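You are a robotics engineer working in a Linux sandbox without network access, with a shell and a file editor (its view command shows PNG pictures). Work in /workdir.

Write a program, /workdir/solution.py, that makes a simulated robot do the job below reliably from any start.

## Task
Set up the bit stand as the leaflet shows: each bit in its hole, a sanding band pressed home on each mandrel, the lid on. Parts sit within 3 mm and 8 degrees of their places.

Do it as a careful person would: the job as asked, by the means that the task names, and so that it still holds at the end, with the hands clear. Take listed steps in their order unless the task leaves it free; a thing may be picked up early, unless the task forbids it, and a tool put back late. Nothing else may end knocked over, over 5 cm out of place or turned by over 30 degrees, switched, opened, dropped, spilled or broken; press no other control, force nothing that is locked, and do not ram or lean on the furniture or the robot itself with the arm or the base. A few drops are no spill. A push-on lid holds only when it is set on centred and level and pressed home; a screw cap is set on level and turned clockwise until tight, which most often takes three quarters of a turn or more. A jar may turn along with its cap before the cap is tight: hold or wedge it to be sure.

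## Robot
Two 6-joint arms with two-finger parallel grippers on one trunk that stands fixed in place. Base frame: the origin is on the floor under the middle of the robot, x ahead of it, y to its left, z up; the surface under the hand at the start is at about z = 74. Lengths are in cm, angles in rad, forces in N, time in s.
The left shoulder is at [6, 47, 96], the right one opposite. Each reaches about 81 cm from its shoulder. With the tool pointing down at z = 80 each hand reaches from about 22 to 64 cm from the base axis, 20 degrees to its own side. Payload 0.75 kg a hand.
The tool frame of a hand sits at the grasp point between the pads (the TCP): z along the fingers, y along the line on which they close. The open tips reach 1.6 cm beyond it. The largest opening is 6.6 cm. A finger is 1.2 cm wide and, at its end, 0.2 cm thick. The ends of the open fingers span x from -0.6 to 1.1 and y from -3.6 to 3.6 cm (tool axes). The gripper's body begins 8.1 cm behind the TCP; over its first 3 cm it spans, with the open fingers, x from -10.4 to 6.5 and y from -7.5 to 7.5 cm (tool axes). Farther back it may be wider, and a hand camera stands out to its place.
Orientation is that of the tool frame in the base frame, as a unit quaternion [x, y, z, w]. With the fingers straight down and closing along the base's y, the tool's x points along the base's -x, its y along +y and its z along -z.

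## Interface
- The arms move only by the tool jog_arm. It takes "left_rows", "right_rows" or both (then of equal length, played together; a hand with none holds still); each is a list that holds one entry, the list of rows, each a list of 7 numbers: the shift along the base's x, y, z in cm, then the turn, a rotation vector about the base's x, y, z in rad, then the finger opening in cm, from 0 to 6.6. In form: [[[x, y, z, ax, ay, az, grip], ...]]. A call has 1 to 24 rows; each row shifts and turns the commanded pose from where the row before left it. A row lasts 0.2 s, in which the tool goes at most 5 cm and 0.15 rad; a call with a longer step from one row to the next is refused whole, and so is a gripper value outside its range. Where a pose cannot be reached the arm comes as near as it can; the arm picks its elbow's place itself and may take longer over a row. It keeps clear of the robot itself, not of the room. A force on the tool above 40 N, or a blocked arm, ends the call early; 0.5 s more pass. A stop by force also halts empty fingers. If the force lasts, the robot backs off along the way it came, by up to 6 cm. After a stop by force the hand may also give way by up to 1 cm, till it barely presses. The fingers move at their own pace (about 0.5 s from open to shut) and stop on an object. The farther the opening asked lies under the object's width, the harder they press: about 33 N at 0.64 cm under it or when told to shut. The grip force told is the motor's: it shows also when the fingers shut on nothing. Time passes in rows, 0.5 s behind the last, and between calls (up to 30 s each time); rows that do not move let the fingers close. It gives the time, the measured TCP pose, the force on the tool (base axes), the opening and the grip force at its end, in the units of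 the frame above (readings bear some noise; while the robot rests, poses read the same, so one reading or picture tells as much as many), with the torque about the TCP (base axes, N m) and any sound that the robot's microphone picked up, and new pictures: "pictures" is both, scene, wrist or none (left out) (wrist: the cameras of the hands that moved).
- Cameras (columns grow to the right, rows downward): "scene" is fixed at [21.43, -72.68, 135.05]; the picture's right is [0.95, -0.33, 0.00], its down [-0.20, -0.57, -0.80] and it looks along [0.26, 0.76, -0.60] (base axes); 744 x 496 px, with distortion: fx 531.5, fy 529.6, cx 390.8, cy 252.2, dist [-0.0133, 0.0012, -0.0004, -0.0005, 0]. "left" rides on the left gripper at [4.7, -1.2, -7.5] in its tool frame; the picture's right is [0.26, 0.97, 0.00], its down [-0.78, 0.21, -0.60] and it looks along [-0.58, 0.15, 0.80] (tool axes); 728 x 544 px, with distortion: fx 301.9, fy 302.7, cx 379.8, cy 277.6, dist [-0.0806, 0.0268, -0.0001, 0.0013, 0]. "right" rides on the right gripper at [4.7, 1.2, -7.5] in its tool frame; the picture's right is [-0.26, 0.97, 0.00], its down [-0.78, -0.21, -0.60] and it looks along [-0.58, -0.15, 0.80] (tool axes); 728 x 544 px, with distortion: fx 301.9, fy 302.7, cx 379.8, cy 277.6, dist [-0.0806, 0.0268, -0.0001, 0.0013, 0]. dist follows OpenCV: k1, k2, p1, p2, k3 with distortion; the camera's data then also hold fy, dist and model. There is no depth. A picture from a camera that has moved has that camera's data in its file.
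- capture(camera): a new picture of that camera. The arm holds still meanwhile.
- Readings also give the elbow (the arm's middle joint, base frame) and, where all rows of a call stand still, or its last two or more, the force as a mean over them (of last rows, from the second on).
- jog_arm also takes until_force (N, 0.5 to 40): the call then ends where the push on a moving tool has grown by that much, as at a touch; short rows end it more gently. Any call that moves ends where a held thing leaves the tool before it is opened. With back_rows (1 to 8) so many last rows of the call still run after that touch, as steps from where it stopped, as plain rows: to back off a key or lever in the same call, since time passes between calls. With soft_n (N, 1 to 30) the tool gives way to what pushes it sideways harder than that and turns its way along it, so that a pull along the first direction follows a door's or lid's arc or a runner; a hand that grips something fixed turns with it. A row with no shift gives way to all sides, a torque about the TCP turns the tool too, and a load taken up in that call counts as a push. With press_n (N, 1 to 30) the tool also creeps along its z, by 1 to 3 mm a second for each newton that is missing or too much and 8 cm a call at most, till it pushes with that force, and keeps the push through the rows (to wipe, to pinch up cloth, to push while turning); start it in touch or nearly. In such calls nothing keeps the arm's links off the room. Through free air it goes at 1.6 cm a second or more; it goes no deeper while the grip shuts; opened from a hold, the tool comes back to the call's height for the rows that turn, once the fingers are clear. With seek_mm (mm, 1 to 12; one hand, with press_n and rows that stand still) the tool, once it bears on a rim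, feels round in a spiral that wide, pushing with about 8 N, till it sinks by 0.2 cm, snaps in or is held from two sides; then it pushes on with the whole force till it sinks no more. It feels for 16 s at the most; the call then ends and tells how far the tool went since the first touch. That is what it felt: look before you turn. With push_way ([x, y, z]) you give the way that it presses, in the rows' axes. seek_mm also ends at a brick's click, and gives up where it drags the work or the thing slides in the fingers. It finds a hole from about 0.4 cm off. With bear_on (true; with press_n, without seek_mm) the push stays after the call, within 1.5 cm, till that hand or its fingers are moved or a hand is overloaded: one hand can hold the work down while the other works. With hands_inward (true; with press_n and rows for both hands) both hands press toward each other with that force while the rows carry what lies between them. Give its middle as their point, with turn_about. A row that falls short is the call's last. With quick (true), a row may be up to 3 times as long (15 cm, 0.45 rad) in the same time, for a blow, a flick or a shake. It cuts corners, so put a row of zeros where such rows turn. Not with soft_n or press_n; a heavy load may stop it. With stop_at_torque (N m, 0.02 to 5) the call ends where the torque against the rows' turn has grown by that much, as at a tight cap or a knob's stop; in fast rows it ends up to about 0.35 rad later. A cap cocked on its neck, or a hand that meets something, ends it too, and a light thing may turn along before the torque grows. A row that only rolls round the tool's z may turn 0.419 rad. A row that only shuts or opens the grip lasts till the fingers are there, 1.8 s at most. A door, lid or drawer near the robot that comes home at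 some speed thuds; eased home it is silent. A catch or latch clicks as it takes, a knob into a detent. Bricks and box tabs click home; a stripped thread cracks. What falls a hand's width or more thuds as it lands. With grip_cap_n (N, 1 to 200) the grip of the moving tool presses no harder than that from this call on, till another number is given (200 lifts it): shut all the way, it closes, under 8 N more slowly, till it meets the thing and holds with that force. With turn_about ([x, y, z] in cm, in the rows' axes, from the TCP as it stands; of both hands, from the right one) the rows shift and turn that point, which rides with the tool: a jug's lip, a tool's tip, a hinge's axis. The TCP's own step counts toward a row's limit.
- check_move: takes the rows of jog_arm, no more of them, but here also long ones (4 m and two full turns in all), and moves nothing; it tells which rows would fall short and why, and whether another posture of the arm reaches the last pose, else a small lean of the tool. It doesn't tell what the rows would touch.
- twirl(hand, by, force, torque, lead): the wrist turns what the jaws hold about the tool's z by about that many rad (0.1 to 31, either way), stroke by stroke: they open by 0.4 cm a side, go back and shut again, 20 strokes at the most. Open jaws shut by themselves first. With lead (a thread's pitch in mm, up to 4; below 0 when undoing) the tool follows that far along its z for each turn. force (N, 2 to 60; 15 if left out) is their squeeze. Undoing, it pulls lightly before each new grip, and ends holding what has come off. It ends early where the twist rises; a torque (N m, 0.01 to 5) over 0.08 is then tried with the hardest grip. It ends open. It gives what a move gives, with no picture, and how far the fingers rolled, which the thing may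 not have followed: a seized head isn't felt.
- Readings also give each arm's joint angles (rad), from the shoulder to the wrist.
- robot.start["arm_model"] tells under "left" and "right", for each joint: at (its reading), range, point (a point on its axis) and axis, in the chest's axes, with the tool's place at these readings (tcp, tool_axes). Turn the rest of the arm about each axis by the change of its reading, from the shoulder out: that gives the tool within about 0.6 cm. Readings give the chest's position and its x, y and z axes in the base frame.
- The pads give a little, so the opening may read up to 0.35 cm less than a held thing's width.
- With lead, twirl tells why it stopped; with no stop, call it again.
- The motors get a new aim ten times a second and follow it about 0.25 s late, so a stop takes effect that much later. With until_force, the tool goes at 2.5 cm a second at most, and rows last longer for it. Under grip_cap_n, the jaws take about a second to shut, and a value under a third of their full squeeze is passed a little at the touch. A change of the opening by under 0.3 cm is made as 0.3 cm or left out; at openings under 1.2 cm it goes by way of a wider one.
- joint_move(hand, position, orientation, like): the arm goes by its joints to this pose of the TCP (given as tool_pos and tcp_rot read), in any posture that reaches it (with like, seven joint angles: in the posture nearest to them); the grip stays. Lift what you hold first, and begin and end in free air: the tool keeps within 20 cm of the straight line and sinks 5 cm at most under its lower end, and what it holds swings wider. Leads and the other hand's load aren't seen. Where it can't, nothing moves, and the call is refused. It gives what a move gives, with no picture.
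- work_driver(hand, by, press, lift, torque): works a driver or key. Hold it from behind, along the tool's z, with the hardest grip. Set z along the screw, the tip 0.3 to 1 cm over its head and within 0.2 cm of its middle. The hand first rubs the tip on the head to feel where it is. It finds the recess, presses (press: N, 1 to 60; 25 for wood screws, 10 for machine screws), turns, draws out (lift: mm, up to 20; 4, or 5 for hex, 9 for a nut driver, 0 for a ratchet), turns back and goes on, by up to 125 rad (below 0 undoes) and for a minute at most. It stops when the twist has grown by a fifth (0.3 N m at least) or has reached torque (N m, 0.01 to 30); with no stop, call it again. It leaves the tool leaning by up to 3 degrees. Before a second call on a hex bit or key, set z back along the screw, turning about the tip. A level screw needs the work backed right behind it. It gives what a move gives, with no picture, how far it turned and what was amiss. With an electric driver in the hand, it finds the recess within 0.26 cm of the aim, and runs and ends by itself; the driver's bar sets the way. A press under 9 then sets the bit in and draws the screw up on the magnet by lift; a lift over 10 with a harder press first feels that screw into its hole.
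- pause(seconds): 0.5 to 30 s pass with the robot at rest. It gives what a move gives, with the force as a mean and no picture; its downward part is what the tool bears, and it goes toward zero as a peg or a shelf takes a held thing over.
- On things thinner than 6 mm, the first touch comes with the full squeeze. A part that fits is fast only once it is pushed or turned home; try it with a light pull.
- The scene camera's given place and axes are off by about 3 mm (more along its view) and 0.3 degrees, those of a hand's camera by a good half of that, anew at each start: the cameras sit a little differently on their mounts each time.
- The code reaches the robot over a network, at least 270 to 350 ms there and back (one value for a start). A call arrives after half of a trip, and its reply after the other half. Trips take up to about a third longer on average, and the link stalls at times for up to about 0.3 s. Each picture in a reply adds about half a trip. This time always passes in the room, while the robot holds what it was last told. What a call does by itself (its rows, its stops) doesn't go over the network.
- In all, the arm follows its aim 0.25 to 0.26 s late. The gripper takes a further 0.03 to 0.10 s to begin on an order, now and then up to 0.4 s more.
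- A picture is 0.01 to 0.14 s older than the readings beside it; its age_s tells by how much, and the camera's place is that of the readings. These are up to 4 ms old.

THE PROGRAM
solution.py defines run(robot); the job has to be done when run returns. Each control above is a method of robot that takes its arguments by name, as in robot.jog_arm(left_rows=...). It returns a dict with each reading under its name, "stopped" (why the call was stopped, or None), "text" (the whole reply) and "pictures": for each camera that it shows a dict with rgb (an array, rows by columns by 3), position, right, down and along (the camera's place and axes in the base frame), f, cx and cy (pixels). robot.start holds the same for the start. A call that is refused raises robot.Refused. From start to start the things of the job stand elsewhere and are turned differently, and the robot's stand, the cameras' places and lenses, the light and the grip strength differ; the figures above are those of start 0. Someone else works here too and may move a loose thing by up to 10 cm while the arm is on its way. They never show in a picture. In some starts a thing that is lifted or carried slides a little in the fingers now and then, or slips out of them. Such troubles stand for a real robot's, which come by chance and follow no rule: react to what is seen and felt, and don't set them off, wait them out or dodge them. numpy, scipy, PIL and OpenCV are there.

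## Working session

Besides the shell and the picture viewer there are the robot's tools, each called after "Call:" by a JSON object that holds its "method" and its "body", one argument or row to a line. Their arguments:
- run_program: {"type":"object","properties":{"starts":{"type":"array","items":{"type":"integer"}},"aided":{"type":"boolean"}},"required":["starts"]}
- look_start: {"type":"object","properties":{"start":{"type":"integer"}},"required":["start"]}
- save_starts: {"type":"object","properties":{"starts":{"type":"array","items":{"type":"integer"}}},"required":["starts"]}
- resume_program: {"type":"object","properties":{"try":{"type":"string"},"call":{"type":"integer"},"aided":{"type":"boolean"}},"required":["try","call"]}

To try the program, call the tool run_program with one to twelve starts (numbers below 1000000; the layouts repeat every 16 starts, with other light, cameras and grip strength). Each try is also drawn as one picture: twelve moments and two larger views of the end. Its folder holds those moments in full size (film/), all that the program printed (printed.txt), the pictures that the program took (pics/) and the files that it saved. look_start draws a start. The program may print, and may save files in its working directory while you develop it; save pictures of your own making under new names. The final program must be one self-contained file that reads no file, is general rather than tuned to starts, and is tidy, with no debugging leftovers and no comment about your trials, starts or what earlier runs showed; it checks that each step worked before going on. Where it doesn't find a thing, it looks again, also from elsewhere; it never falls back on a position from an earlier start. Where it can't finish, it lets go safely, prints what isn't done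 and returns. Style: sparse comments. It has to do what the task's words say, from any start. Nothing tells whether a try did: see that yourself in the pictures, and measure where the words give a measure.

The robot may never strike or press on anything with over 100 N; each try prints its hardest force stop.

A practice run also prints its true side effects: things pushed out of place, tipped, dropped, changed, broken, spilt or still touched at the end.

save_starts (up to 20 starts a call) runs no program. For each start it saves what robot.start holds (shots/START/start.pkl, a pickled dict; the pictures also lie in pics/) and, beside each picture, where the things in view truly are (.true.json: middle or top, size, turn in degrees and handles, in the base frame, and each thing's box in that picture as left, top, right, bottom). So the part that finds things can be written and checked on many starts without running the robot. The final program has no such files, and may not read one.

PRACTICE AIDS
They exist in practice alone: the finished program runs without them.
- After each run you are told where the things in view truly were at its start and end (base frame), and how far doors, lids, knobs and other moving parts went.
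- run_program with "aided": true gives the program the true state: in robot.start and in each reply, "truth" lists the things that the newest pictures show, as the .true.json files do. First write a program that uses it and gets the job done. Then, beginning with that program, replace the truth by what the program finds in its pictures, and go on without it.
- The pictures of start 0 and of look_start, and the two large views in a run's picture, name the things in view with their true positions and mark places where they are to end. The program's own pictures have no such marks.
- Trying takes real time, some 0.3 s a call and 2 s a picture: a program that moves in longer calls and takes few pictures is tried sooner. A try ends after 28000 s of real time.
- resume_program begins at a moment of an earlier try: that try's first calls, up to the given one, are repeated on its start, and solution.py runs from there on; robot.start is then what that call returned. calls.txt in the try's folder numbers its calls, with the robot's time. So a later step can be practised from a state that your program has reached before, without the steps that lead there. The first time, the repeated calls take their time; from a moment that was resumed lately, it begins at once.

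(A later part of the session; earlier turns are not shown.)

```bash
cd /workdir && cat src/g_scene.py src/i_job.py
```

```text
# ---------------------------------------------------------------- looking and moving about

SPOTS = [(364, 130), (220, 120), (510, 120)]
SEARCH = [(42, 8), (57, 10), (42, -6), (57, -6), (40, -22), (55, -22), (40, -38), (55, -38), (40, 24), (40, 40), (58, 24), (58, 42)]
PEDESTAL = [0, 0, 1, 0, 18.2, 70, 85]
UNSEEN = [50, 0, 1, 0, 16, 50, TABLE + 7]


def beyond_wall(points):
    """How far points reach into the leaflet's place at the back of the table."""
    return np.where(np.abs(points[:, 1] - 5) < 27, points[:, 0] - FAR - 0.3 * (points[:, 2] - TABLE), -10)


class Scene:
    def __init__(self, robot):
        self.link = Link(robot)
        self.arms = self.left, self.right = Arm(self.link, 'left'), Arm(self.link, 'right')
        self.calibration = Calibration(self.arms)
        self.things = []
        self.base = self.board = self.tray = None
        self.loose, self.surveyed = {}, False

    def other(self, arm):
        return self.right if arm is self.left else self.left

    def blocks(self, without=()):
        fixed = [PEDESTAL] if self.surveyed else [PEDESTAL, UNSEEN]
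        return np.array(fixed + [b for thing in self.things if thing not in without and thing.carrier not in self.arms
                                 for b in thing.blocks()])

    @staticmethod
    def gaps(points, blocks):
        """Sideways and upward distances of points from blocks."""
        d = points[:, None, :2] - blocks[:, :2]
        x = np.abs(d[..., 0] * blocks[:, 2] + d[..., 1] * blocks[:, 3]) - blocks[:, 4]
        y = np.abs(d[..., 1] * blocks[:, 2] - d[..., 0] * blocks[:, 3]) - blocks[:, 5]
        side = np.hypot(np.maximum(x, 0), np.maximum(y, 0)) + np.minimum(np.maximum(x, y), 0)
        return side, points[:, None, 2] - blocks[:, 6]

    def room(self, p, R, opening, blocks):
        """The room that a hand at a pose has to spare."""
        points, need = hand_cloud(round(opening, 1))
        points = points @ R.T + p
        room = np.minimum(points[:, 2] - TABLE + 0.3, -beyond_wall(points)) - need
        low = points[:, 2] < TABLE + 12
        if low.any():
            room[low] = np.minimum(room[low], np.maximum(*self.gaps(points[low], blocks)).min(1) - need[low])
        return room.min()

    @staticmethod
    def cloud(arm, p, R, opening=None):
        points = hand_cloud(round(arm.grip if opening is None else opening, 1))[0]
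        if arm.held and opening is None:
            points = np.vstack([points, arm.held.shape(UP).V[::3] @ arm.held.R.T + arm.held.t])
        return points @ R.T + p

    def park(self, arm):
        self.travel(arm, np.array([27, -32 * arm.sign, 99.0]), stance(0.4 * arm.sign, 0.1), polite=False)

    def travel(self, arm, p, R, polite=True):
        """Goes up, across by the joints and down again to a pose, clear of the things and the other hand."""
        q0, q1 = arm.inverse(arm.aim_p, arm.aim_R), arm.command(p, R)
        end, end_R = arm.forward(q1)[:2]
        n = int(max(norm(end - arm.aim_p) / 2.5, np.abs(q1 - q0).max() / 0.09)) + 2
        shares = (1 - np.cos(np.pi * np.arange(n + 1) / n)) / 4 + np.arange(n + 1) / n / 2
        blocks, poses, heights = self.blocks(), [], []
        floor = TABLE + 4 * (norm((end - arm.aim_p)[:2]) > 4)
        other = self.other(arm)
        theirs = cKDTree(self.cloud(other, *other.pose()))
        berth = min(3.0, theirs.query(self.cloud(arm, *arm.pose()))[0].min() - 1.0) if other.held else 4.5
        for share in shares:
            q = q0 + share * (q1 - q0)
            points = self.cloud(arm, *arm.forward(q + arm.offsets)[:2])
            side, over = self.gaps(points, blocks)
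            lowest = min(np.where(side < 2, over, 99).min(initial=99), points[:, 2].min() - floor)
            via, via_R = arm.forward(q)[:2]
            rise = max(3.0 - lowest, 0, arm.aim_p[2] + share * (end[2] + 2.5 - arm.aim_p[2]) - via[2])
            via[0] -= max(0, beyond_wall(points + rise * UP).max())
            poses.append((via, via_R))
            heights.append(via[2] + rise)
            if polite and share > 0 and theirs.query(points[::2] + rise * UP)[0].min() < berth:
                if other.held:
                    raise Blocked(f'the {arm.side} hand cannot get past the other')
                self.park(other)
                return self.travel(arm, p, R, False)
        for k, (via, _) in enumerate(poses):
            via[2] = max(h - 0.7 * max(abs(j - k) - 1, 0) for j, h in enumerate(heights))
        steps = int((poses[-1][0][2] - end[2]) / 1.5) + 1
        down = [(poses[-1][0] + (end - poses[-1][0]) * k / steps, end_R) for k in range(steps + 1)]
        arm.bias = np.zeros(3)
        stopped = arm.send(arm.rows_through(poses[:1] + poses + down))
        if stopped:
            raise Trouble(f'the {arm.side} arm was stopped on its way: {stopped}')
        at, at_R = arm.pose()
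        if norm(at - p) > 2.2 or norm(rotvec(at_R @ R.T)) > 0.12:
            arm.aim_p, arm.aim_R = arm.aim_p + at - p, at_R @ R.T @ arm.aim_R
            if polite is None:
                raise Trouble(f'the {arm.side} arm does not get there')
            self.travel(arm, p, R, None)
        arm.tare()

    def look(self, *arms):
        """A view from each of these hands, with both hands masked out."""
        views = []
        for arm, picture in zip(arms, self.link.pictures(arms)):
            view = View(picture, *arm.camera(*arm.pose()), arm.gain)
            fingers, other = Shape(finger_pieces(arm.width())), self.other(arm)
            (p, R), hand = other.pose(), hand_shape(other.width())
            view.arm, view.hidden = arm, view.cover(hand, hand.V @ R.T + p, 3, arm.lens.cover(fingers, fingers.V))
            views.append(view)
        return views

    @staticmethod
    def peer(view, arm):
        """Lifts a view's masks, so that only what lies behind this arm's fingers is hidden."""
        p, R = arm.pose()
        view.hidden = np.zeros_like(view.hidden)
        view.solids = [ConvexHull(V @ R.T + p).equations - [0, 0, 0, 0.02 if view.arm is arm else 0.05]
                       for V, _, _ in finger_pieces(arm.width())]

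    def clear_of(self, view, thing):
        """The view with all that stands in front of a thing masked out."""
        if thing.kind in FOOTPRINT:
            return view.masked([t for t in self.things if t.kind not in FOOTPRINT])
        far = norm(thing.at(1) - view.o)
        return view.masked([t for t in self.things if t is not thing and t.kind not in FOOTPRINT
                            and norm(t.at(1) - view.o) < far])

    def register(self, view, thing, search=0, learn=False):
        """Corrects a view and its hand's position by a flat thing in it. Tells whether the thing was there."""
        count = len([s for s in self.calibration.sights if s.arm is view.arm])
        sigma = LOOSE if count < 4 else ROUGH if count < 8 else NUDGED if search else KNOWN
        sight = Sight(self.clear_of(view, thing), thing, search, sigma)
        if not sight.good(0.42 if learn or not search else 0.3):
            return not search and self.register(view, thing, 12)
        if learn:
            self.calibration.add(view.arm, sight)
        t, R = thing.pose()
        view.R, view.o = R @ sight.R.T @ view.R, R @ sight.R.T @ (view.o - sight.t) + t
        arm = view.arm
        arm.bias = arm.bias + view.o + view.R @ arm.cam_R.T @ (TIP - arm.cam_p) - arm.point(TIP)
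        return True

    @staticmethod
    def align(view, thing, sigma):
        """Corrects a view and its hand's position by a small thing in it. Gives the share of the outline that was found."""
        shape, V = thing.model(view.o)
        fits = [fit([view], shape, lambda x: V + x, [sigma] * 3, start * unit(V.mean(0) - view.o), (8, 6, 4, 3, 2, 1.5), 1.5)
                for start in (0, sigma, -sigma, 2 * sigma)]
        x, score, _, _ = max(fits, key=lambda f: f[1])
        view.o, view.arm.bias = view.o - x, view.arm.bias - x
        return score

    def viewpoints(self, arm, target, distances, over=(False,)):
        """Reachable poses that show a point beside the fingers, each with its line of sight and distance."""
        for turned, tilt, flip in itertools.product(np.arange(-0.9, 0.91, 0.225), np.arange(0, 1.1, 0.15), over):
            R = stance(arm.heading(target) + turned, tilt, flip)
            for ray, distance in itertools.product(arm.lens.rays(SPOTS) @ R.T, distances):
                p = target - distance * ray - R @ arm.cam_p
                if ray[2] < -0.35 and arm.ease(p, R) > 0.5:
                    yield p, R, ray, distance

    def vantage(self, arm, target, merit, distances=(22, 26), over=(False,), avoid=None):
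        """Goes to the free viewpoint of most merit. The other hand stays, or will be, at the points to avoid."""
        blocks, theirs = self.blocks(), None if avoid is None else cKDTree(avoid)
        for p, R, ray, distance in sorted(self.viewpoints(arm, target, distances, over), key=lambda c: -merit(*c)):
            if self.room(p, R, arm.grip, blocks) < 2:
                continue
            if theirs is None or (theirs.query(self.cloud(arm, p, R))[0].min() > 3.5
                                  and theirs.query(target - np.arange(3, distance)[:, None] * ray)[0].min() > 1.2):
                with contextlib.suppress(Blocked):
                    return self.travel(arm, p, R)
        raise Trouble(f'the {arm.side} hand finds no place to look from')

    def view_from(self, arm, target, distances, aside, slant):
        best = unit(rz(arm.heading(target) + aside) @ [slant, 0, -1])
        self.vantage(arm, target, lambda p, R, ray, distance: ray @ best - 0.002 * distance, distances)

    def view_from_above(self, arm, target, distances=(24, 28), aside=0.0):
        self.view_from(arm, target, distances, aside, 0.4)
        return self.look(arm)[0]

    def identify(self, view, kind):
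        """A sight of the base, the board or the tray, wherever it is in the view."""
        sights = [Sight(view, guess, 24, LOOSE) for guess in find_flat(view, kind)]
        if kind == 'base':
            sights = [s for s in sights if label_shown(view, s.t, s.R) > 0.08]
        if kind == 'tray':
            sights = [s for s in sights if pegs_shown(view, s.t, s.R) > 1]
        sights = [s for s in sights if s.good() and abs(s.t[2] - TABLE) < 3.5 and s.R[2, 2] > 0.98]
        return max(sights, key=lambda s: s.score, default=None)

    def find(self, kind, arm, places):
        """Looks for a flat thing at one place after another."""
        for k, place in enumerate(places):
            view = self.view_from_above(arm, np.array([*place, TABLE + 1.5]), (27, 32), 0.6 * (k % 3 - 1) * (k > 0))
            sight = self.identify(view.masked([a.held for a in self.arms if a.held]), kind)
            if sight:
                if getattr(self, kind) is None:
                    setattr(self, kind, sight.thing)
                    self.things.append(sight.thing)
                thing = sight.thing = getattr(self, kind)
                if kind == 'board' and np.cos(thing.yaw() - bearing(sight.R[:, 0])) < 0:
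                    sight.R = sight.R @ rz(np.pi)
                self.calibration.add(arm, sight)
                return thing
        raise Trouble(f'the {kind} is not to be seen')

    def refind(self, thing, arm):
        return self.find(thing.kind, arm, thing.at(0)[:2] + np.array([(0, 0), (-4, 8), (-4, -8), (4, 0), (-8, 0)]))

    def ground(self, view, uv, height):
        """Where a pixel's ray is at a height over whatever lies under it, and the flat thing there."""
        tops = [(block, flat) for flat in (self.base, self.board, self.tray) if flat
                for block in list(flat.blocks())[:1 if flat is self.tray else 2]]
        for block, flat in sorted(tops, key=lambda c: -c[0][6]):
            point = view.on_plane(uv, block[6] + height)
            if self.gaps(point, np.array([block]))[0] < 0:
                return point[0], flat
        return view.on_plane(uv, TABLE + height)[0], None

    def spot_band(self, view, colour):
        found = []
        for patch, middle in patches(view, colour):
            for axis in [UP] + [rz(a)[:, 0] for a in np.arange(0, np.pi, np.pi / 12)]:
                point, flat = self.ground(view, middle, BAND_LENGTH / 2 if axis[2] else BAND_RADIUS)
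                if NEAR - 3 < point[0] < FAR + 3 and abs(point[1]) < SIDE and norm(point - view.o) < 50:
                    band = Thing('band', point - axis * BAND_LENGTH / 2, swing(UP, axis), flat, colour)
                    found.append((overlap(view, *band.model(view.o), patch), band))
        best = []
        for stands in (False, True):
            score, band = max([f for f in found if f[1].stands() == stands], key=lambda f: f[0], default=(0, None))
            if score > 0.4:
                band.score = band.refine([view], [0.2, 0.2, 0.05, 0, 0, 0.2], BAND_LENGTH / 2, reaches=(2, 1.5, 1.5))
                best.append((band.score + score - 0.1 * stands, band))
        return max(best, key=lambda f: f[0], default=(0, None))[1]

    def spot_lid(self, view):
        def locate(middle):
            t, flat = self.ground(view, middle, KNOB_TOP - 0.6)
            return np.r_[t[:2], TABLE + TRAY * (flat is self.tray)]

        t = spot_knob(view, locate)
        yaw, plainly = (0, 0) if t is None else lid_yaw(view, t)
        if plainly < 0.003:
            return None
        lid = Thing('lid', t, rz(yaw))
        lid.score = 1.0
        return lid

    def spot(self, view, name):
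        return self.spot_lid(view) if name == 'lid' else self.spot_band(view, name)

    def nearest(self, point):
        return min(self.arms, key=lambda arm: norm(point - arm.shoulder))

    def search(self, names, first=()):
        """Looks over the table until these loose things are all found."""
        for k, place in enumerate(list(first) + 2 * SEARCH):
            missing = [name for name in names if name not in self.loose]
            if not missing:
                return
            target = np.array([*place[:2], TABLE + 1])
            view = self.view_from_above(self.nearest(target), target, (26, 30, 35), 0.6 * (k >= len(first) + len(SEARCH)) * (-1) ** k)
            for name in missing:
                thing = self.spot(view, name)
                if thing:
                    self.loose[name] = thing
                    self.things.append(thing)
        missing = [name for name in names if name not in self.loose]
        if missing:
            raise Trouble(f'not to be seen: {", ".join(missing)}')

    def study(self, name):
        """Takes a close look at a loose thing, and searches for it if it is not there."""
        for aside in (0, 0.7, -0.7, 0):
            self.search([name])
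            old = self.loose.pop(name)
            point = old.at(KNOB_TOP if name == 'lid' else 0.6)
            thing = self.spot(self.view_from_above(self.nearest(point), point, (18, 21, 24, 28), aside), name)
            self.things.remove(old)
            if thing is None:
                self.search([name], point[:2] + np.array([(0, 0), (-3, 7), (-3, -7)]))
                continue
            self.loose[name] = thing
            self.things.append(thing)
            if old.keyed and not thing.keyed and abs(thing.axis() @ old.axis()) > 0.7:
                thing.keyed = True
                if thing.axis() @ old.axis() < 0:
                    thing.flip()
            if thing.score > 0.6 and norm(thing.at(0) - old.at(0)) < 5:
                return thing
        raise Trouble(f'the {name} is not to be seen well')

    def survey(self):
        self.find('tray', self.right, [(48, -24), (46, -14), (46, -34), (54, -24), (42, -24), (46, -6)])
        for arm, aside in ((self.right, -0.6), (self.left, 0), (self.left, -0.6)):
            with contextlib.suppress(Trouble):
                self.register(self.view_from_above(arm, self.tray.at(0), (22, 26, 30, 34), aside), self.tray, 24, True)
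        self.find('board', self.left, [(51, 31), (48, 22), (48, 40), (44, 31), (56, 31)])
        views = []
        for aside in (0, -0.5, 0.5, 0.2):
            view = self.view_from_above(self.left, self.board.at(3), (22, 25), aside)
            views += [view] if self.register(view, self.board, 14, True) else []
            kinds = name_bits(views, self.board)
            if kinds and len(views) > 1:
                break
        else:
            raise Trouble('the bits are not to be seen')
        for kind, slot in zip(kinds, SLOTS):
            self.things.append(Thing(kind, self.board.at(slot, FOAM - 1.4), carrier=self.board))
            self.things[-1].sunk = 1.4
        self.search(['lid'] + BAND_ORDER)
        self.surveyed = True

    def calibrate(self):
        """Looks at the base from unlike postures, so that each arm's offsets show."""
        self.park(self.right)
        self.find('base', self.left, [(50, 7), (48, 16), (48, -3), (54, 7), (40, 7)])
        self.refind(self.base, self.right)
        for arm, count in ((self.right, 3), (self.left, 7), (self.right, 4)):
            for _ in range(count):
                used = np.array([s.q + arm.offsets for s in self.calibration.sights if s.arm is arm])
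                novelty = lambda p, R, ray, d: (norm((arm.inverse(p, R) - used) * [2, 1, 1, 1, 1, 0.4]).min()
                                                - 0.02 * d - 3 * max(ray[2] + 0.65, 0))
                self.vantage(arm, self.base.at(2), novelty, (19, 24) if len(used) > 2 else (25,), (False, True))
                if not self.register(self.look(arm)[0], self.base, 40 if len(used) < 4 else 16, True):
                    self.refind(self.base, arm)


# ---------------------------------------------------------------- the job

PLAN = ([('mandrel', hole) for hole in BACK_ROW] + list(zip(BAND_ORDER, BACK_ROW)) + list(zip(BIT_ORDER, FRONT_ROW))
        + [('lid', None)])


class Job(Handler):
    def __init__(self, robot):
        super().__init__(robot)
        self.done = {}

    def source(self, name):
        """The thing to pick up next: a loose one before one that stands in a holder."""
        stock = [t for t in self.things if t.name == name and (t.on('board') and t.sunk or t.on('mandrel') or t.kind == 'lid' and t.on('base'))]
        return stock[0] if stock and name not in self.loose else self.study(name)

    def fetch(self, name, goal, without=()):
        """Gets a thing into a hand that can set it on the goal, and gives that hand."""
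        staged = False
        for _ in range(8):
            arm = next((arm for arm in self.arms if arm.held), None)
            if arm is None:
                grasp = self.choose(self.source(name), goal, without)
                self.pick(grasp)
                staged = grasp.staged
            elif not staged and self.best_placing(arm, arm.held, arm.held.t, arm.held.R, goal, self.blocks(without)):
                return arm
            else:
                self.set_aside(arm, goal, without)
        raise Trouble(f'no hand gets a fit hold of the {name}')

    def shown(self, thing, views):
        """How much of a thing's outline is found at its place."""
        probe = copy.copy(thing)
        views = [self.clear_of(view, thing) for view in views]
        return max(probe.refine([view], [0.03, 0.03, 0.02, 0.02, 0.02, 0], 0.8, reaches=(2, 1.5, 1.5)) for view in views)

    def confirm(self, thing):
        """Looks whether a thing is in its place on the stand: first as the hands are, then from elsewhere."""
        for aside in (None, 0.6, -0.6):
            arms = [arm for arm in self.arms if not arm.held]
            if aside is not None:
                arms = [min(arms, key=lambda arm: norm(thing.at(0) - arm.shoulder))]
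                self.view_from(arms[0], thing.at(LENGTH[thing.kind] / 2 + thing.sunk / 2), (19, 22, 26), aside, 1.0)
            views = [view for view in self.look(*arms) if self.register(view, self.base)]
            if views and self.shown(thing, views) > 0.5:
                return True
            if aside is not None and not views:
                self.refind(self.base, arms[0])
        return False

    def mislay(self, thing):
        """Notes that a thing is not where it should be, and so lies about somewhere near."""
        self.done = {step: t for step, t in self.done.items() if t is not thing}
        thing.put(np.r_[thing.at(0)[:2], TABLE], ry(np.pi / 2) if thing.kind != 'lid' else rz(thing.yaw()), None)
        thing.sunk, thing.keyed = 0.0, thing.kind != 'band'
        self.loose[thing.name] = thing

    def put_bit(self, kind, hole):
        arm = self.fetch(kind, self.base.at(hole, DECK - 1.2))
        bit = arm.held
        self.insert(arm, hole)
        return bit

    def put_band(self, colour, hole):
        mandrel = self.done['mandrel', hole]
        for _ in range(4):
            band = next((t for t in self.things if t.carrier is mandrel and t.axis()[2] > 0), None)
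            if band is None:
                arm = self.fetch(colour, mandrel.at(FLANGE - 0.15), [mandrel])
                band = arm.held
                self.sleeve(arm, mandrel)
            if not self.confirm(band):
                self.mislay(band)
            elif self.press_band(band):
                return band
            else:
                band.flip()  # it only snaps on with one end first
                band.keyed = True
        raise Trouble(f'the {colour} band does not go home')

    def put_lid(self):
        arm = self.fetch('lid', self.base.at(SEAT))
        lid = arm.held
        self.cover(arm)
        return lid

    def do(self, step):
        name, hole = step
        if step not in self.done:
            self.done[step] = (self.put_lid() if name == 'lid' else self.put_band(name, hole) if name in BAND_ORDER
                               else self.put_bit(name, hole))
        if not self.confirm(self.done[step]):
            self.mislay(self.done[step])
            raise Trouble(f'the {name} is not in its place')

    def recover(self):
        """Gets the hands clear, and finds out anew where the holders are."""
        for arm in self.arms:
            if arm.held and arm.width() < 0.15:
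                self.mislay(arm.held)
                arm.held = None
            if arm.point(TIP)[2] < TABLE + 9:
                arm.lift(4)
            if arm.held:
                self.park(arm)
        free = [arm for arm in self.arms if not arm.held]
        if self.surveyed:
            self.refind(self.base, free[0])
            if self.left in free and any(t.on('board') for t in self.things):
                self.refind(self.board, self.left)
            if self.right in free and self.loose:
                with contextlib.suppress(Trouble):
                    self.refind(self.tray, self.right)

    def attempt(self, action, *arguments):
        for k in range(8):
            try:
                if k:
                    self.recover()
                return action(*arguments)
            except Trouble as trouble:
                print(f'Trying again: {trouble}.')
                last = trouble
        raise last

    def audit(self):
        for thing in list(self.done.values()):
            if not self.confirm(thing):
                self.mislay(thing)

    def work(self):
        self.attempt(self.calibrate)
        self.attempt(self.survey)
        for _ in range(len(PLAN) + 6):
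            if len(self.done) == len(PLAN) - 1:
                self.attempt(self.audit)
            step = next((step for step in PLAN if step not in self.done), None)
            if step is None:
                return
            self.attempt(self.do, step)

    def leave(self):
        """Sets down what is still held, and takes the hands away."""
        for arm in self.arms:
            with contextlib.suppress(Trouble):
                if arm.point(TIP)[2] < TABLE + 9:
                    arm.lift(4)
                if arm.held and arm.width() > 0.15:
                    self.set_aside(arm, self.base.at(DECK), [])
        for arm in self.arms:
            with contextlib.suppress(Trouble):
                self.park(arm)


def run(robot):
    job = Job(robot)
    try:
        job.work()
    except Trouble as trouble:
        print(f'Stopping: {trouble}.')
    job.leave()
    undone = [name for name, hole in PLAN if (name, hole) not in job.done]
    print(f'Not done: {", ".join(undone)}.' if undone else 'The bit stand is set up.')
```

```bash
cd /workdir && cat src/h_handling.py
```

```text
# ---------------------------------------------------------------- picking and placing

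GRIP_HEIGHT = {'mandrel': 3.1, 'flame': 3.1, 'carbide': 3.15, 'polisher': 2.9, 'brush': 3.5, 'band': 0.75, 'lid': 5.15}
LENGTH = {'mandrel': 4.0, 'flame': 4.2, 'carbide': 4.1, 'polisher': 4.3, 'brush': 4.22, 'band': BAND_LENGTH, 'lid': KNOB_TOP}
BORE_DEPTH = 1.6
STAGES = [(x, y) for x in (33, 37, 41, 45) for y in range(-32, 33, 4)]
CORNERS = np.array([[0.85, 0, 1.58], [-0.14, 0, 1.53]])
HEELS = {False: (np.array([1.02, 0, 0.7]), 0.193), True: (np.array([-0.45, 0, 0.68]), 0.35)}


def foot_first(thing, t, R):
    """A held thing's frame in the tool's axes. Until a band has been tried, either end can be its foot."""
    if not thing.keyed and R[2, 2] > 0:
        return t + BAND_LENGTH * R[:, 2], R @ np.diag([1.0, -1, -1])
    return t, R


class Grasp:
    """A tool orientation, and a point on the thing's axis that a point of the tool is to meet."""

    def __init__(self, arm, thing, R, height, on_tool, opening, cost):
        self.arm, self.thing, self.opening, self.cost = arm, thing, opening, cost
        self.height, self.on_tool = height, np.array(on_tool, float)
        self.planned, self.staged = (R, thing.yaw()), False

    def R(self):
        R, yaw = self.planned
        return R if self.thing.stands() else rz(wrap(self.thing.yaw() - yaw, np.pi)) @ R

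    def point(self):
        return self.thing.at(self.height)

    def p(self):
        return self.point() - self.R() @ self.on_tool

    def in_hand(self):
        t, R = self.thing.pose()
        return foot_first(self.thing, (t - self.p()) @ self.R(), self.R().T @ R)


class Planner(Scene):
    def grasps(self, arm, thing):
        if thing.stands():
            inverted = thing.axis()[2] < 0
            height, best = (0.5, 0.8) if inverted else (GRIP_HEIGHT[thing.kind], 0.5)
            for turned, tilt in itertools.product(np.arange(-1.05, 1.06, 0.15), np.arange(0.2, 1.0, 0.08)):
                yield Grasp(arm, thing, stance(arm.heading(thing.at(0)) + turned, tilt, inverted), height, [0.42 - 0.12 * inverted, 0, 1.55],
                            3.2 if thing.kind == 'lid' else 2.0, 0.2 * abs(turned) + 0.6 * abs(tilt - best))
            return
        for quarter, tilt in itertools.product(range(4), np.arange(0.06, 0.93, 0.06)):
            azimuth = thing.yaw() + quarter * np.pi / 2
            R = stance(azimuth, tilt)
            middle = rz(azimuth) @ [0.5 - 0.42 * tilt, 0, BAND_RADIUS - 0.03]
            for opening in (1.9, 1.4):
                yield Grasp(arm, thing, R, BAND_LENGTH / 2, CORNERS[0] + middle @ R, opening + 0.5 * (quarter % 2),
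                            0.5 * (quarter % 2) + 1.9 - opening + 0.3 * abs(tilt - 0.6))

    def placings(self, arm, thing, t, R, goal, spare):
        """Hand poses that stand a thing, held at t and R, on a goal; each with its cost."""
        S = swing(R[:, 2], UP)
        straight = arm.heading(goal) - bearing(S[:, 2])
        turns = straight + np.arange(-0.9, 0.91, 0.15)
        if thing.kind == 'lid':
            turns = self.base.yaw() - bearing((S @ R)[:, 0]) + np.array([0, np.pi])
        for angle in turns if S[2, 2] < -0.5 - 0.12 * spare else ():
            tool = rz(angle) @ S
            ease = min(arm.ease(goal + h * UP - tool @ t, tool) for h in (0, 4))
            if ease > 0.4 * spare - 0.3:
                yield 1 - ease + 0.25 * abs(wrap(angle - straight)), goal - tool @ t, tool

    def best_placing(self, arm, thing, t, R, goal, blocks, spare=0):
        """With spare, it leaves a margin for a hold that turns out otherwise than planned."""
        best = None
        for cost, p, tool in sorted(self.placings(arm, thing, t, R, goal, spare), key=lambda c: c[0]):
            if best and cost > best[0]:
                break
            room = self.room(p, tool, 1.6, blocks)
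            cost += 2 * max(0.25 - room, 0)
            if room > 0.15 * spare - 0.15 and (best is None or cost < best[0]):
                best = cost, p, tool
        return best

    def feasible(self, thing, arms):
        """The grasps that are in reach and have room, cheapest first."""
        blocks = self.blocks([thing, thing.carrier] if thing.on('mandrel') else [thing])
        options = [(g.cost + 1 - ease, g) for arm in arms for g in self.grasps(arm, thing)
                   for ease in [min(arm.ease(g.p() + h * UP, g.R()) for h in (0, 4))] if ease > 0]
        return ((cost, g) for cost, g in sorted(options, key=lambda c: c[0]) if self.room(g.p(), g.R(), g.opening, blocks) > 0)

    def plan(self, thing, goal, without=()):
        """The cheapest grasp that one hand can both take and set down on the goal, with its cost."""
        blocks, best, known = self.blocks([thing, *without]), (np.inf, None), {}
        for cost, grasp in self.feasible(thing, self.arms):
            if cost > best[0]:
                break
            t, R = grasp.in_hand()
            key = grasp.arm, *np.round(R[:, 2] if thing.kind != 'lid' else R.ravel(), 2)
            if key not in known:
                known[key] = self.best_placing(grasp.arm, thing, t, R, goal, blocks, 1)
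            if known[key] and cost + known[key][0] < best[0]:
                best = cost + known[key][0], grasp
        return best

    def stagings(self, arm, thing, t, R, up):
        """Hand poses that lay a held thing on the bare table, easiest first; each with the thing as it then lies."""
        axis = R[:, 2]
        S = swing(axis, UP)
        if thing.kind in HEADS or axis @ up < 0.7:
            S = swing(up - 0.3 * UP - (up - 0.3 * UP) @ axis * axis, UP)
        V = thing.shape(UP).V @ R.T + t
        height = TABLE - (np.vstack([V, CORNERS]) @ S[2]).min()
        blocks, options = self.blocks([thing]), []
        for spot, turned in itertools.product(STAGES, np.arange(-1.5, 1.6, 0.3)):
            tool = rz(arm.heading(np.r_[spot, 0]) + turned - bearing(S[:, 2])) @ S
            p = np.r_[spot - (tool @ t)[:2], height]
            ease = min(arm.ease(p + h * UP, tool) for h in (0, 4))
            if ease > 0.2:
                options.append((1 - ease + 0.1 * abs(turned) + 0.01 * norm(spot - thing.at(0)[:2]), p, tool))
        for _, p, tool in sorted(options, key=lambda c: c[0]):
            points = V[::2] @ tool.T + p
            if self.gaps(points, blocks)[0].min() > 2.5 and points[:, 0].min() > NEAR and self.room(p, tool, 2.4, blocks) > 0:
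                laid = copy.copy(thing)
                laid.put(p + tool @ t, tool @ R, None)
                yield p, tool, laid

    def best_staging(self, arm, thing, t, R, up, goal, without):
        """A staging from which the thing can well be brought to the goal, with its cost."""
        best = np.inf, None
        for p, tool, laid in itertools.islice(self.stagings(arm, thing, t, R, up), 0, 300, 3):
            cost = self.plan(laid, goal, [thing, *without])[0]
            if cost < best[0]:
                best = cost, (p, tool)
            if cost < 0.35:
                break
        return best

    def choose(self, thing, goal, without):
        """A grasp that leads to the goal, directly or by way of a staging."""
        cost, grasp = self.plan(thing, goal, without)
        if cost < 1.0:
            return grasp
        for _, other in itertools.islice(self.feasible(thing, self.arms), 0, 24, 4):
            if self.best_staging(other.arm, thing, *other.in_hand(), other.R()[2], goal, without)[0] < cost - 0.4:
                other.staged = True
                return other
        if grasp is None:
            raise Trouble(f'no hand can get at the {thing}')
        return grasp


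class Handler(Planner):
    def sight_before_grasp(self, grasp, first):
        arm, thing = grasp.arm, grasp.thing
        view = self.look(arm)[0]
        if thing.on('mandrel'):
            score = self.align(self.clear_of(view, thing), thing, 0.15)
        elif thing.carrier is self.board and thing.sunk:
            if not self.register(view, self.board, 14 * first, first):
                raise Trouble('the board has moved')
            score = thing.refine([self.clear_of(view, thing)], [0.03, 0.03, 0.01, 0.03, 0.03, 0], 0.7) if first else 1
        elif thing.kind == 'lid':
            if first:
                seen = spot_knob(view, lambda middle: view.on_plane(middle, thing.at(KNOB_TOP - 0.6)[2])[0] - (KNOB_TOP - 0.6) * UP)
                if seen is None or norm(seen - thing.at(0)) > 2:
                    raise Trouble('the lid is not where it was')
                thing.put(seen, thing.pose()[1], None)
            t, score = fit_knob(view, thing.at(0), 0.15)
            thing.put(t, thing.pose()[1], None)
        else:
            if first:
                seen = self.spot(view, thing.colour)
                if seen is None or norm(seen.at(0.65) - thing.at(0.65)) > 1.8:
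                    raise Trouble(f'the {thing} is not where it was')
                thing.put(thing.at(0) + seen.at(0.65) - thing.at(0.65), thing.pose()[1], thing.carrier)
                self.align(view, thing, 0.4)
            score = thing.refine([view], [0.15, 0.15, 0.01, 0, 0, 0.1], 0.65, reaches=(8, 6, 4, 3, 2, 1.5))
        if score < 0.15:
            raise Trouble(f'the {thing} is not where it was')

    def settle(self, grasp):
        """Sets the open fingers down round a lying thing. The touch tells how high the hand truly is."""
        arm = grasp.arm
        for _ in range(4):
            if not arm.sink(grasp.on_tool, grasp.point() - 1.0 * UP, 4.0, step=0.2):
                arm.bias[2] += np.clip(grasp.point()[2] - arm.point(grasp.on_tool)[2], -0.25, 1)
            self.sight_before_grasp(grasp, False)
            miss = grasp.point() - arm.point(grasp.on_tool)
            if norm(miss) < 0.22:
                return
            arm.rise(1.2)
        raise Trouble(f'the fingers do not get round the {grasp.thing}')

    def pick(self, grasp):
        arm, thing = grasp.arm, grasp.thing
        arm.grip = grasp.opening
        self.travel(arm, grasp.p() + 4.5 * UP, grasp.R())
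        self.sight_before_grasp(grasp, True)
        S = grasp.R() @ arm.pose()[1].T
        if norm(rotvec(S)) > 0.04:
            arm.swivel(S, grasp.on_tool)
            arm.rise(0)
        over = (thing.model()[1][:, 2].max() + 0.4 - grasp.point()[2] if thing.stands() else 1.1) * UP
        arm.sink(grasp.on_tool, grasp.point() + over, step=0.3)
        self.sight_before_grasp(grasp, False)
        if thing.stands():
            arm.sink(grasp.on_tool, grasp.point(), step=0.25)
        else:
            self.settle(grasp)
        for force in (24,) if thing.kind == 'band' else (12, 12, 200):
            width = arm.set_grip(0, grip_cap_n=force)
        if width < 0.2:
            arm.set_grip(grasp.opening)
            arm.lift(3)
            raise Trouble(f'the fingers missed the {thing}')
        thing.put(*thing.pose(), arm)
        thing.t[1] -= (thing.t + thing.R[:, 2] * grasp.height)[1]
        thing.t, thing.R = foot_first(thing, thing.t, thing.R)
        thing.sunk, arm.held, arm.up = 0.0, thing, arm.pose()[1][2]
        if self.loose.get(thing.name) is thing:
            del self.loose[thing.name]
        arm.lift(2.5)
        self.check_hold(arm)

    @staticmethod
    def check_hold(arm):
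        if arm.width() < 0.15:
            raise Trouble(f'the {arm.held} has slipped out of the fingers')

    def release(self, arm):
        arm.set_grip(min(max(arm.width() + 1.1, 1.6), WIDE))
        arm.held = None

    def set_aside(self, arm, goal, without):
        thing = arm.held
        _, pose = self.best_staging(arm, thing, thing.t, thing.R, arm.up, goal, without)
        if pose is None:
            raise Trouble(f'there is no place to lay the {thing} down')
        p, R = pose
        self.travel(arm, p + 2 * UP, R)
        arm.sink(np.zeros(3), p - UP, 3.5, 0.25)
        thing.put(*thing.pose(), None)
        self.loose[thing.name] = thing
        self.release(arm)
        arm.lift(3)

    def watch(self, arm, point):
        """Brings the other hand's camera to where it sees, from the side, what a hand does at a point."""
        p, R = arm.pose()
        avoid = np.vstack([self.cloud(arm, p + h * UP, R) for h in (-3, 0, 3)])
        watcher, holes = self.other(arm), np.array([self.base.at(hole, DECK) for hole in BACK_ROW + FRONT_ROW])

        def merit(p, S, ray, distance):
            shown = (np.abs(watcher.lens.pix((holes - p) @ S) - [364, 130]) < [320, 110]).all(1).mean()
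            return abs(ray @ R[:, 1]) + 0.6 * shown - 0.025 * distance - 3 * max(0.5 + ray[2], 0)

        self.vantage(watcher, point, merit, (19, 21, 23, 26, 30), avoid=avoid)

    @staticmethod
    def measure_hold(arm, views):
        """Fits the held thing where it should be, and from other guesses if it has slid."""
        thing, fits = arm.held, []
        t, R, pivot = thing.t, thing.R, GRIP_HEIGHT[thing.kind]
        for angle, slid in [(0, 0), (0, 0)] + list(itertools.product((0, -0.2, 0.2, -0.45, 0.45), (0, -0.3, 0.3))):
            thing.R = ry(angle) @ R
            thing.t = t + pivot * R[:, 2] + (slid - pivot) * thing.R[:, 2]
            score = thing.refine(views, [0.15, 0.03, 0.15, 0.04, 0.1, 0.04], pivot, arm.pose()[1],
                                 (8, 6, 4, 3, 2, 1.5) if fits else (4, 3, 2, 1.5))
            fits.append((score - 0.1 * (abs(angle) + abs(slid)), thing.t, thing.R))
            if len(fits) > 1 and max(f[0] for f in fits) > 0.8:
                break
        thing.score, thing.t, thing.R = max(fits, key=lambda f: f[0])
        return thing.score

    def inspect(self, arm, search=0, mandrel=None):
        """Measures the held thing, and a mandrel under it, against the base with both cameras."""
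        views = [v for v in self.look(arm, self.other(arm)) if self.register(v, self.base, search)]
        if len(views) < 2:
            raise Trouble('the base is not where it was')
        thing = arm.held
        self.check_hold(arm)
        for view in views:
            self.peer(view, arm)
        score = self.measure_hold(arm, [self.clear_of(v, thing) for v in views])
        if mandrel:
            mandrel.refine([self.clear_of(v, mandrel).masked([thing]) for v in views], [0.01, 0.01, 0.005, 0.02, 0.02, 0], 0.8,
                           reaches=(2, 1.5, 1.5))
        return score

    def carry(self, arm, goal, over, without=()):
        """Takes the held thing to a height over its goal, and has the other hand watch."""
        thing = arm.held
        _, p, R = self.best_placing(arm, thing, thing.t, thing.R, goal, self.blocks(without))
        self.travel(arm, p + over * UP, R)
        self.watch(arm, goal + (over - 1.5) * UP)

    def line_up(self, arm, goal, mandrel=None):
        """Brings the held thing upright over a goal, and measures it there."""
        thing = arm.held
        for _ in range(5):
            if thing.axis()[2] < np.cos(0.04):
                arm.swivel(swing(thing.axis(), UP), thing.t)
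                arm.rise(max(goal()[2] + 2.2 - thing.at(0)[2], 0))
            arm.sink(thing.t, goal() + 1.3 * UP)
            self.inspect(arm, 0, mandrel)
            if thing.axis()[2] > np.cos(0.05) and norm((thing.at(0) - goal())[:2]) < 0.35:
                return
            arm.rise(0.8)

    def insert(self, arm, hole):
        thing = arm.held
        mouth = lambda: self.base.at(hole, DECK)
        self.carry(arm, mouth() - 1.2 * UP, 3.7)
        self.inspect(arm, 12)
        for k in range(10):
            self.line_up(arm, mouth)
            arm.sink(thing.t, mouth() + 0.25 * UP)
            if norm((thing.at(0) - mouth())[:2]) < 0.12 + 0.01 * k:
                arm.sink(thing.t, mouth() - 0.5 * UP)
                self.inspect(arm)
                off = thing.at(0) - mouth()
                if off[2] < -0.25 and norm(off[:2]) < 0.15:
                    break
            arm.rise(2.0)
        else:
            raise Trouble(f'the {thing} does not go into its hole')
        arm.sink(thing.t, mouth() - (BORE_DEPTH - 0.4) * UP, 8)
        self.release(arm)
        thing.sunk = BORE_DEPTH
        thing.put(mouth() - BORE_DEPTH * UP, np.eye(3), self.base)
        arm.lift(2.5)

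    def sleeve(self, arm, mandrel):
        band = arm.held
        top = lambda: mandrel.at(LENGTH['mandrel'])
        self.carry(arm, mandrel.at(FLANGE - 0.15), 3.9, [mandrel])
        self.inspect(arm, 12, mandrel)
        for _ in range(8):
            self.line_up(arm, top, mandrel)
            self.link.heard.clear()
            if arm.sink(band.t, top() - 0.55 * UP, 3.0, 0.12, 14):
                break
            arm.rise(2.0)
        else:
            raise Trouble(f'the {band} does not go onto its mandrel')
        arm.sink(band.t, top() - 1.0 * UP, 5.0)
        self.release(arm)
        band.put(mandrel.at(FLANGE), mandrel.pose()[1], mandrel)
        arm.lift(3)

    def measure_lid(self, arm, search=0):
        """Measures the lid while it is high enough for its edges not to be taken for the base's."""
        lid = arm.held
        views = self.look(arm, self.other(arm))
        if not self.register(views[1], self.base, search):
            raise Trouble('the base is not where it was')
        self.register(views[0], self.base, search)
        self.check_hold(arm)
        lid.score = lid.refine(views, [0.15, 0.15, 0.15, 0.04, 0.04, 0.04], GRIP_HEIGHT['lid'], reaches=(24, 16, 12, 8, 6, 4, 3, 2, 1.5))
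        return lid.score

    def squaring(self, lid):
        """The turn that makes the lid level and square with the base."""
        S = swing(lid.axis(), UP)
        return rz(wrap(self.base.yaw() - bearing(S @ lid.pose()[1][:, 0]), np.pi)) @ S

    def cover(self, arm):
        lid = arm.held
        seat = lambda height=0.0: self.base.at(SEAT + height)
        self.carry(arm, seat(), 5.5)
        for k in range(8):
            self.measure_lid(arm, 12)
            for _ in range(3):
                if norm(rotvec(self.squaring(lid))) > 0.012:
                    arm.swivel(self.squaring(lid), lid.t)
                    arm.rise(seat(5.5)[2] - lid.at(0)[2])
            arm.sink(lid.t, seat(4.0), steer=lambda: self.squaring(lid))
            self.measure_lid(arm)
            arm.sink(lid.t, seat(1.1), steer=lambda: self.squaring(lid))
            self.link.heard.clear()
            if arm.sink(lid.t, seat(0.35), 3.5, 0.12, 20, lambda: self.squaring(lid)):
                break
            arm.rise(4.5)
        else:
            raise Trouble('the lid does not go over the deck')
        arm.sink(lid.t, seat(-0.5), 4.0)
        arm.press(lid.t + GRIP_HEIGHT['lid'] * lid.R[:, 2], 12)
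        self.release(arm)
        lid.put(seat(), self.base.pose()[1], self.base)
        arm.lift(3)

    def press_band(self, band):
        """Presses on a seated band with the flat of the shut fingers. Tells whether it snapped home."""
        top, blocks, options = band.at(BAND_LENGTH), self.blocks([band, band.carrier]), []
        for arm, over, slope, turned in itertools.product(self.arms, HEELS, np.arange(0.2, 0.5, 0.04), np.arange(-1.2, 1.21, 0.15)):
            heel, taper = HEELS[over]
            R = stance(arm.heading(top) + turned, np.pi / 2 - slope - taper, over)
            ease = min(arm.ease(top + h * UP - R @ heel, R) for h in (0, 4))
            if ease > 0.2:
                options.append((4 * slope - ease + 0.2 * abs(turned) + 0.01 * norm(arm.point(TIP) - top), arm, heel, R))
        for _, arm, heel, R in sorted(options, key=lambda c: c[0]):
            if self.room(top - R @ heel, R, 0, blocks) > 0.3:
                break
        else:
            raise Trouble(f'there is no room to press the {band}')
        arm.grip = 0
        self.travel(arm, top + 3 * UP - R @ heel, R)
        for height in (1.2, -0.5):
            if self.align(self.clear_of(self.look(arm)[0], band), band, 0.15) < 0.25:
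                raise Trouble(f'the {band} is not on its mandrel')
            self.link.heard.clear()
            arm.sink(heel, band.at(BAND_LENGTH) + height * UP, 3.0, 0.2)
        arm.press(heel, 21)
        home, miss = bool(self.link.heard), arm.point(heel) - band.at(BAND_LENGTH)
        arm.lift(3)
        if not home and (miss[2] < -0.6 or norm(miss[:2]) > 0.5):
            raise Trouble(f'the fingers slid off the {band}')
        return home
```

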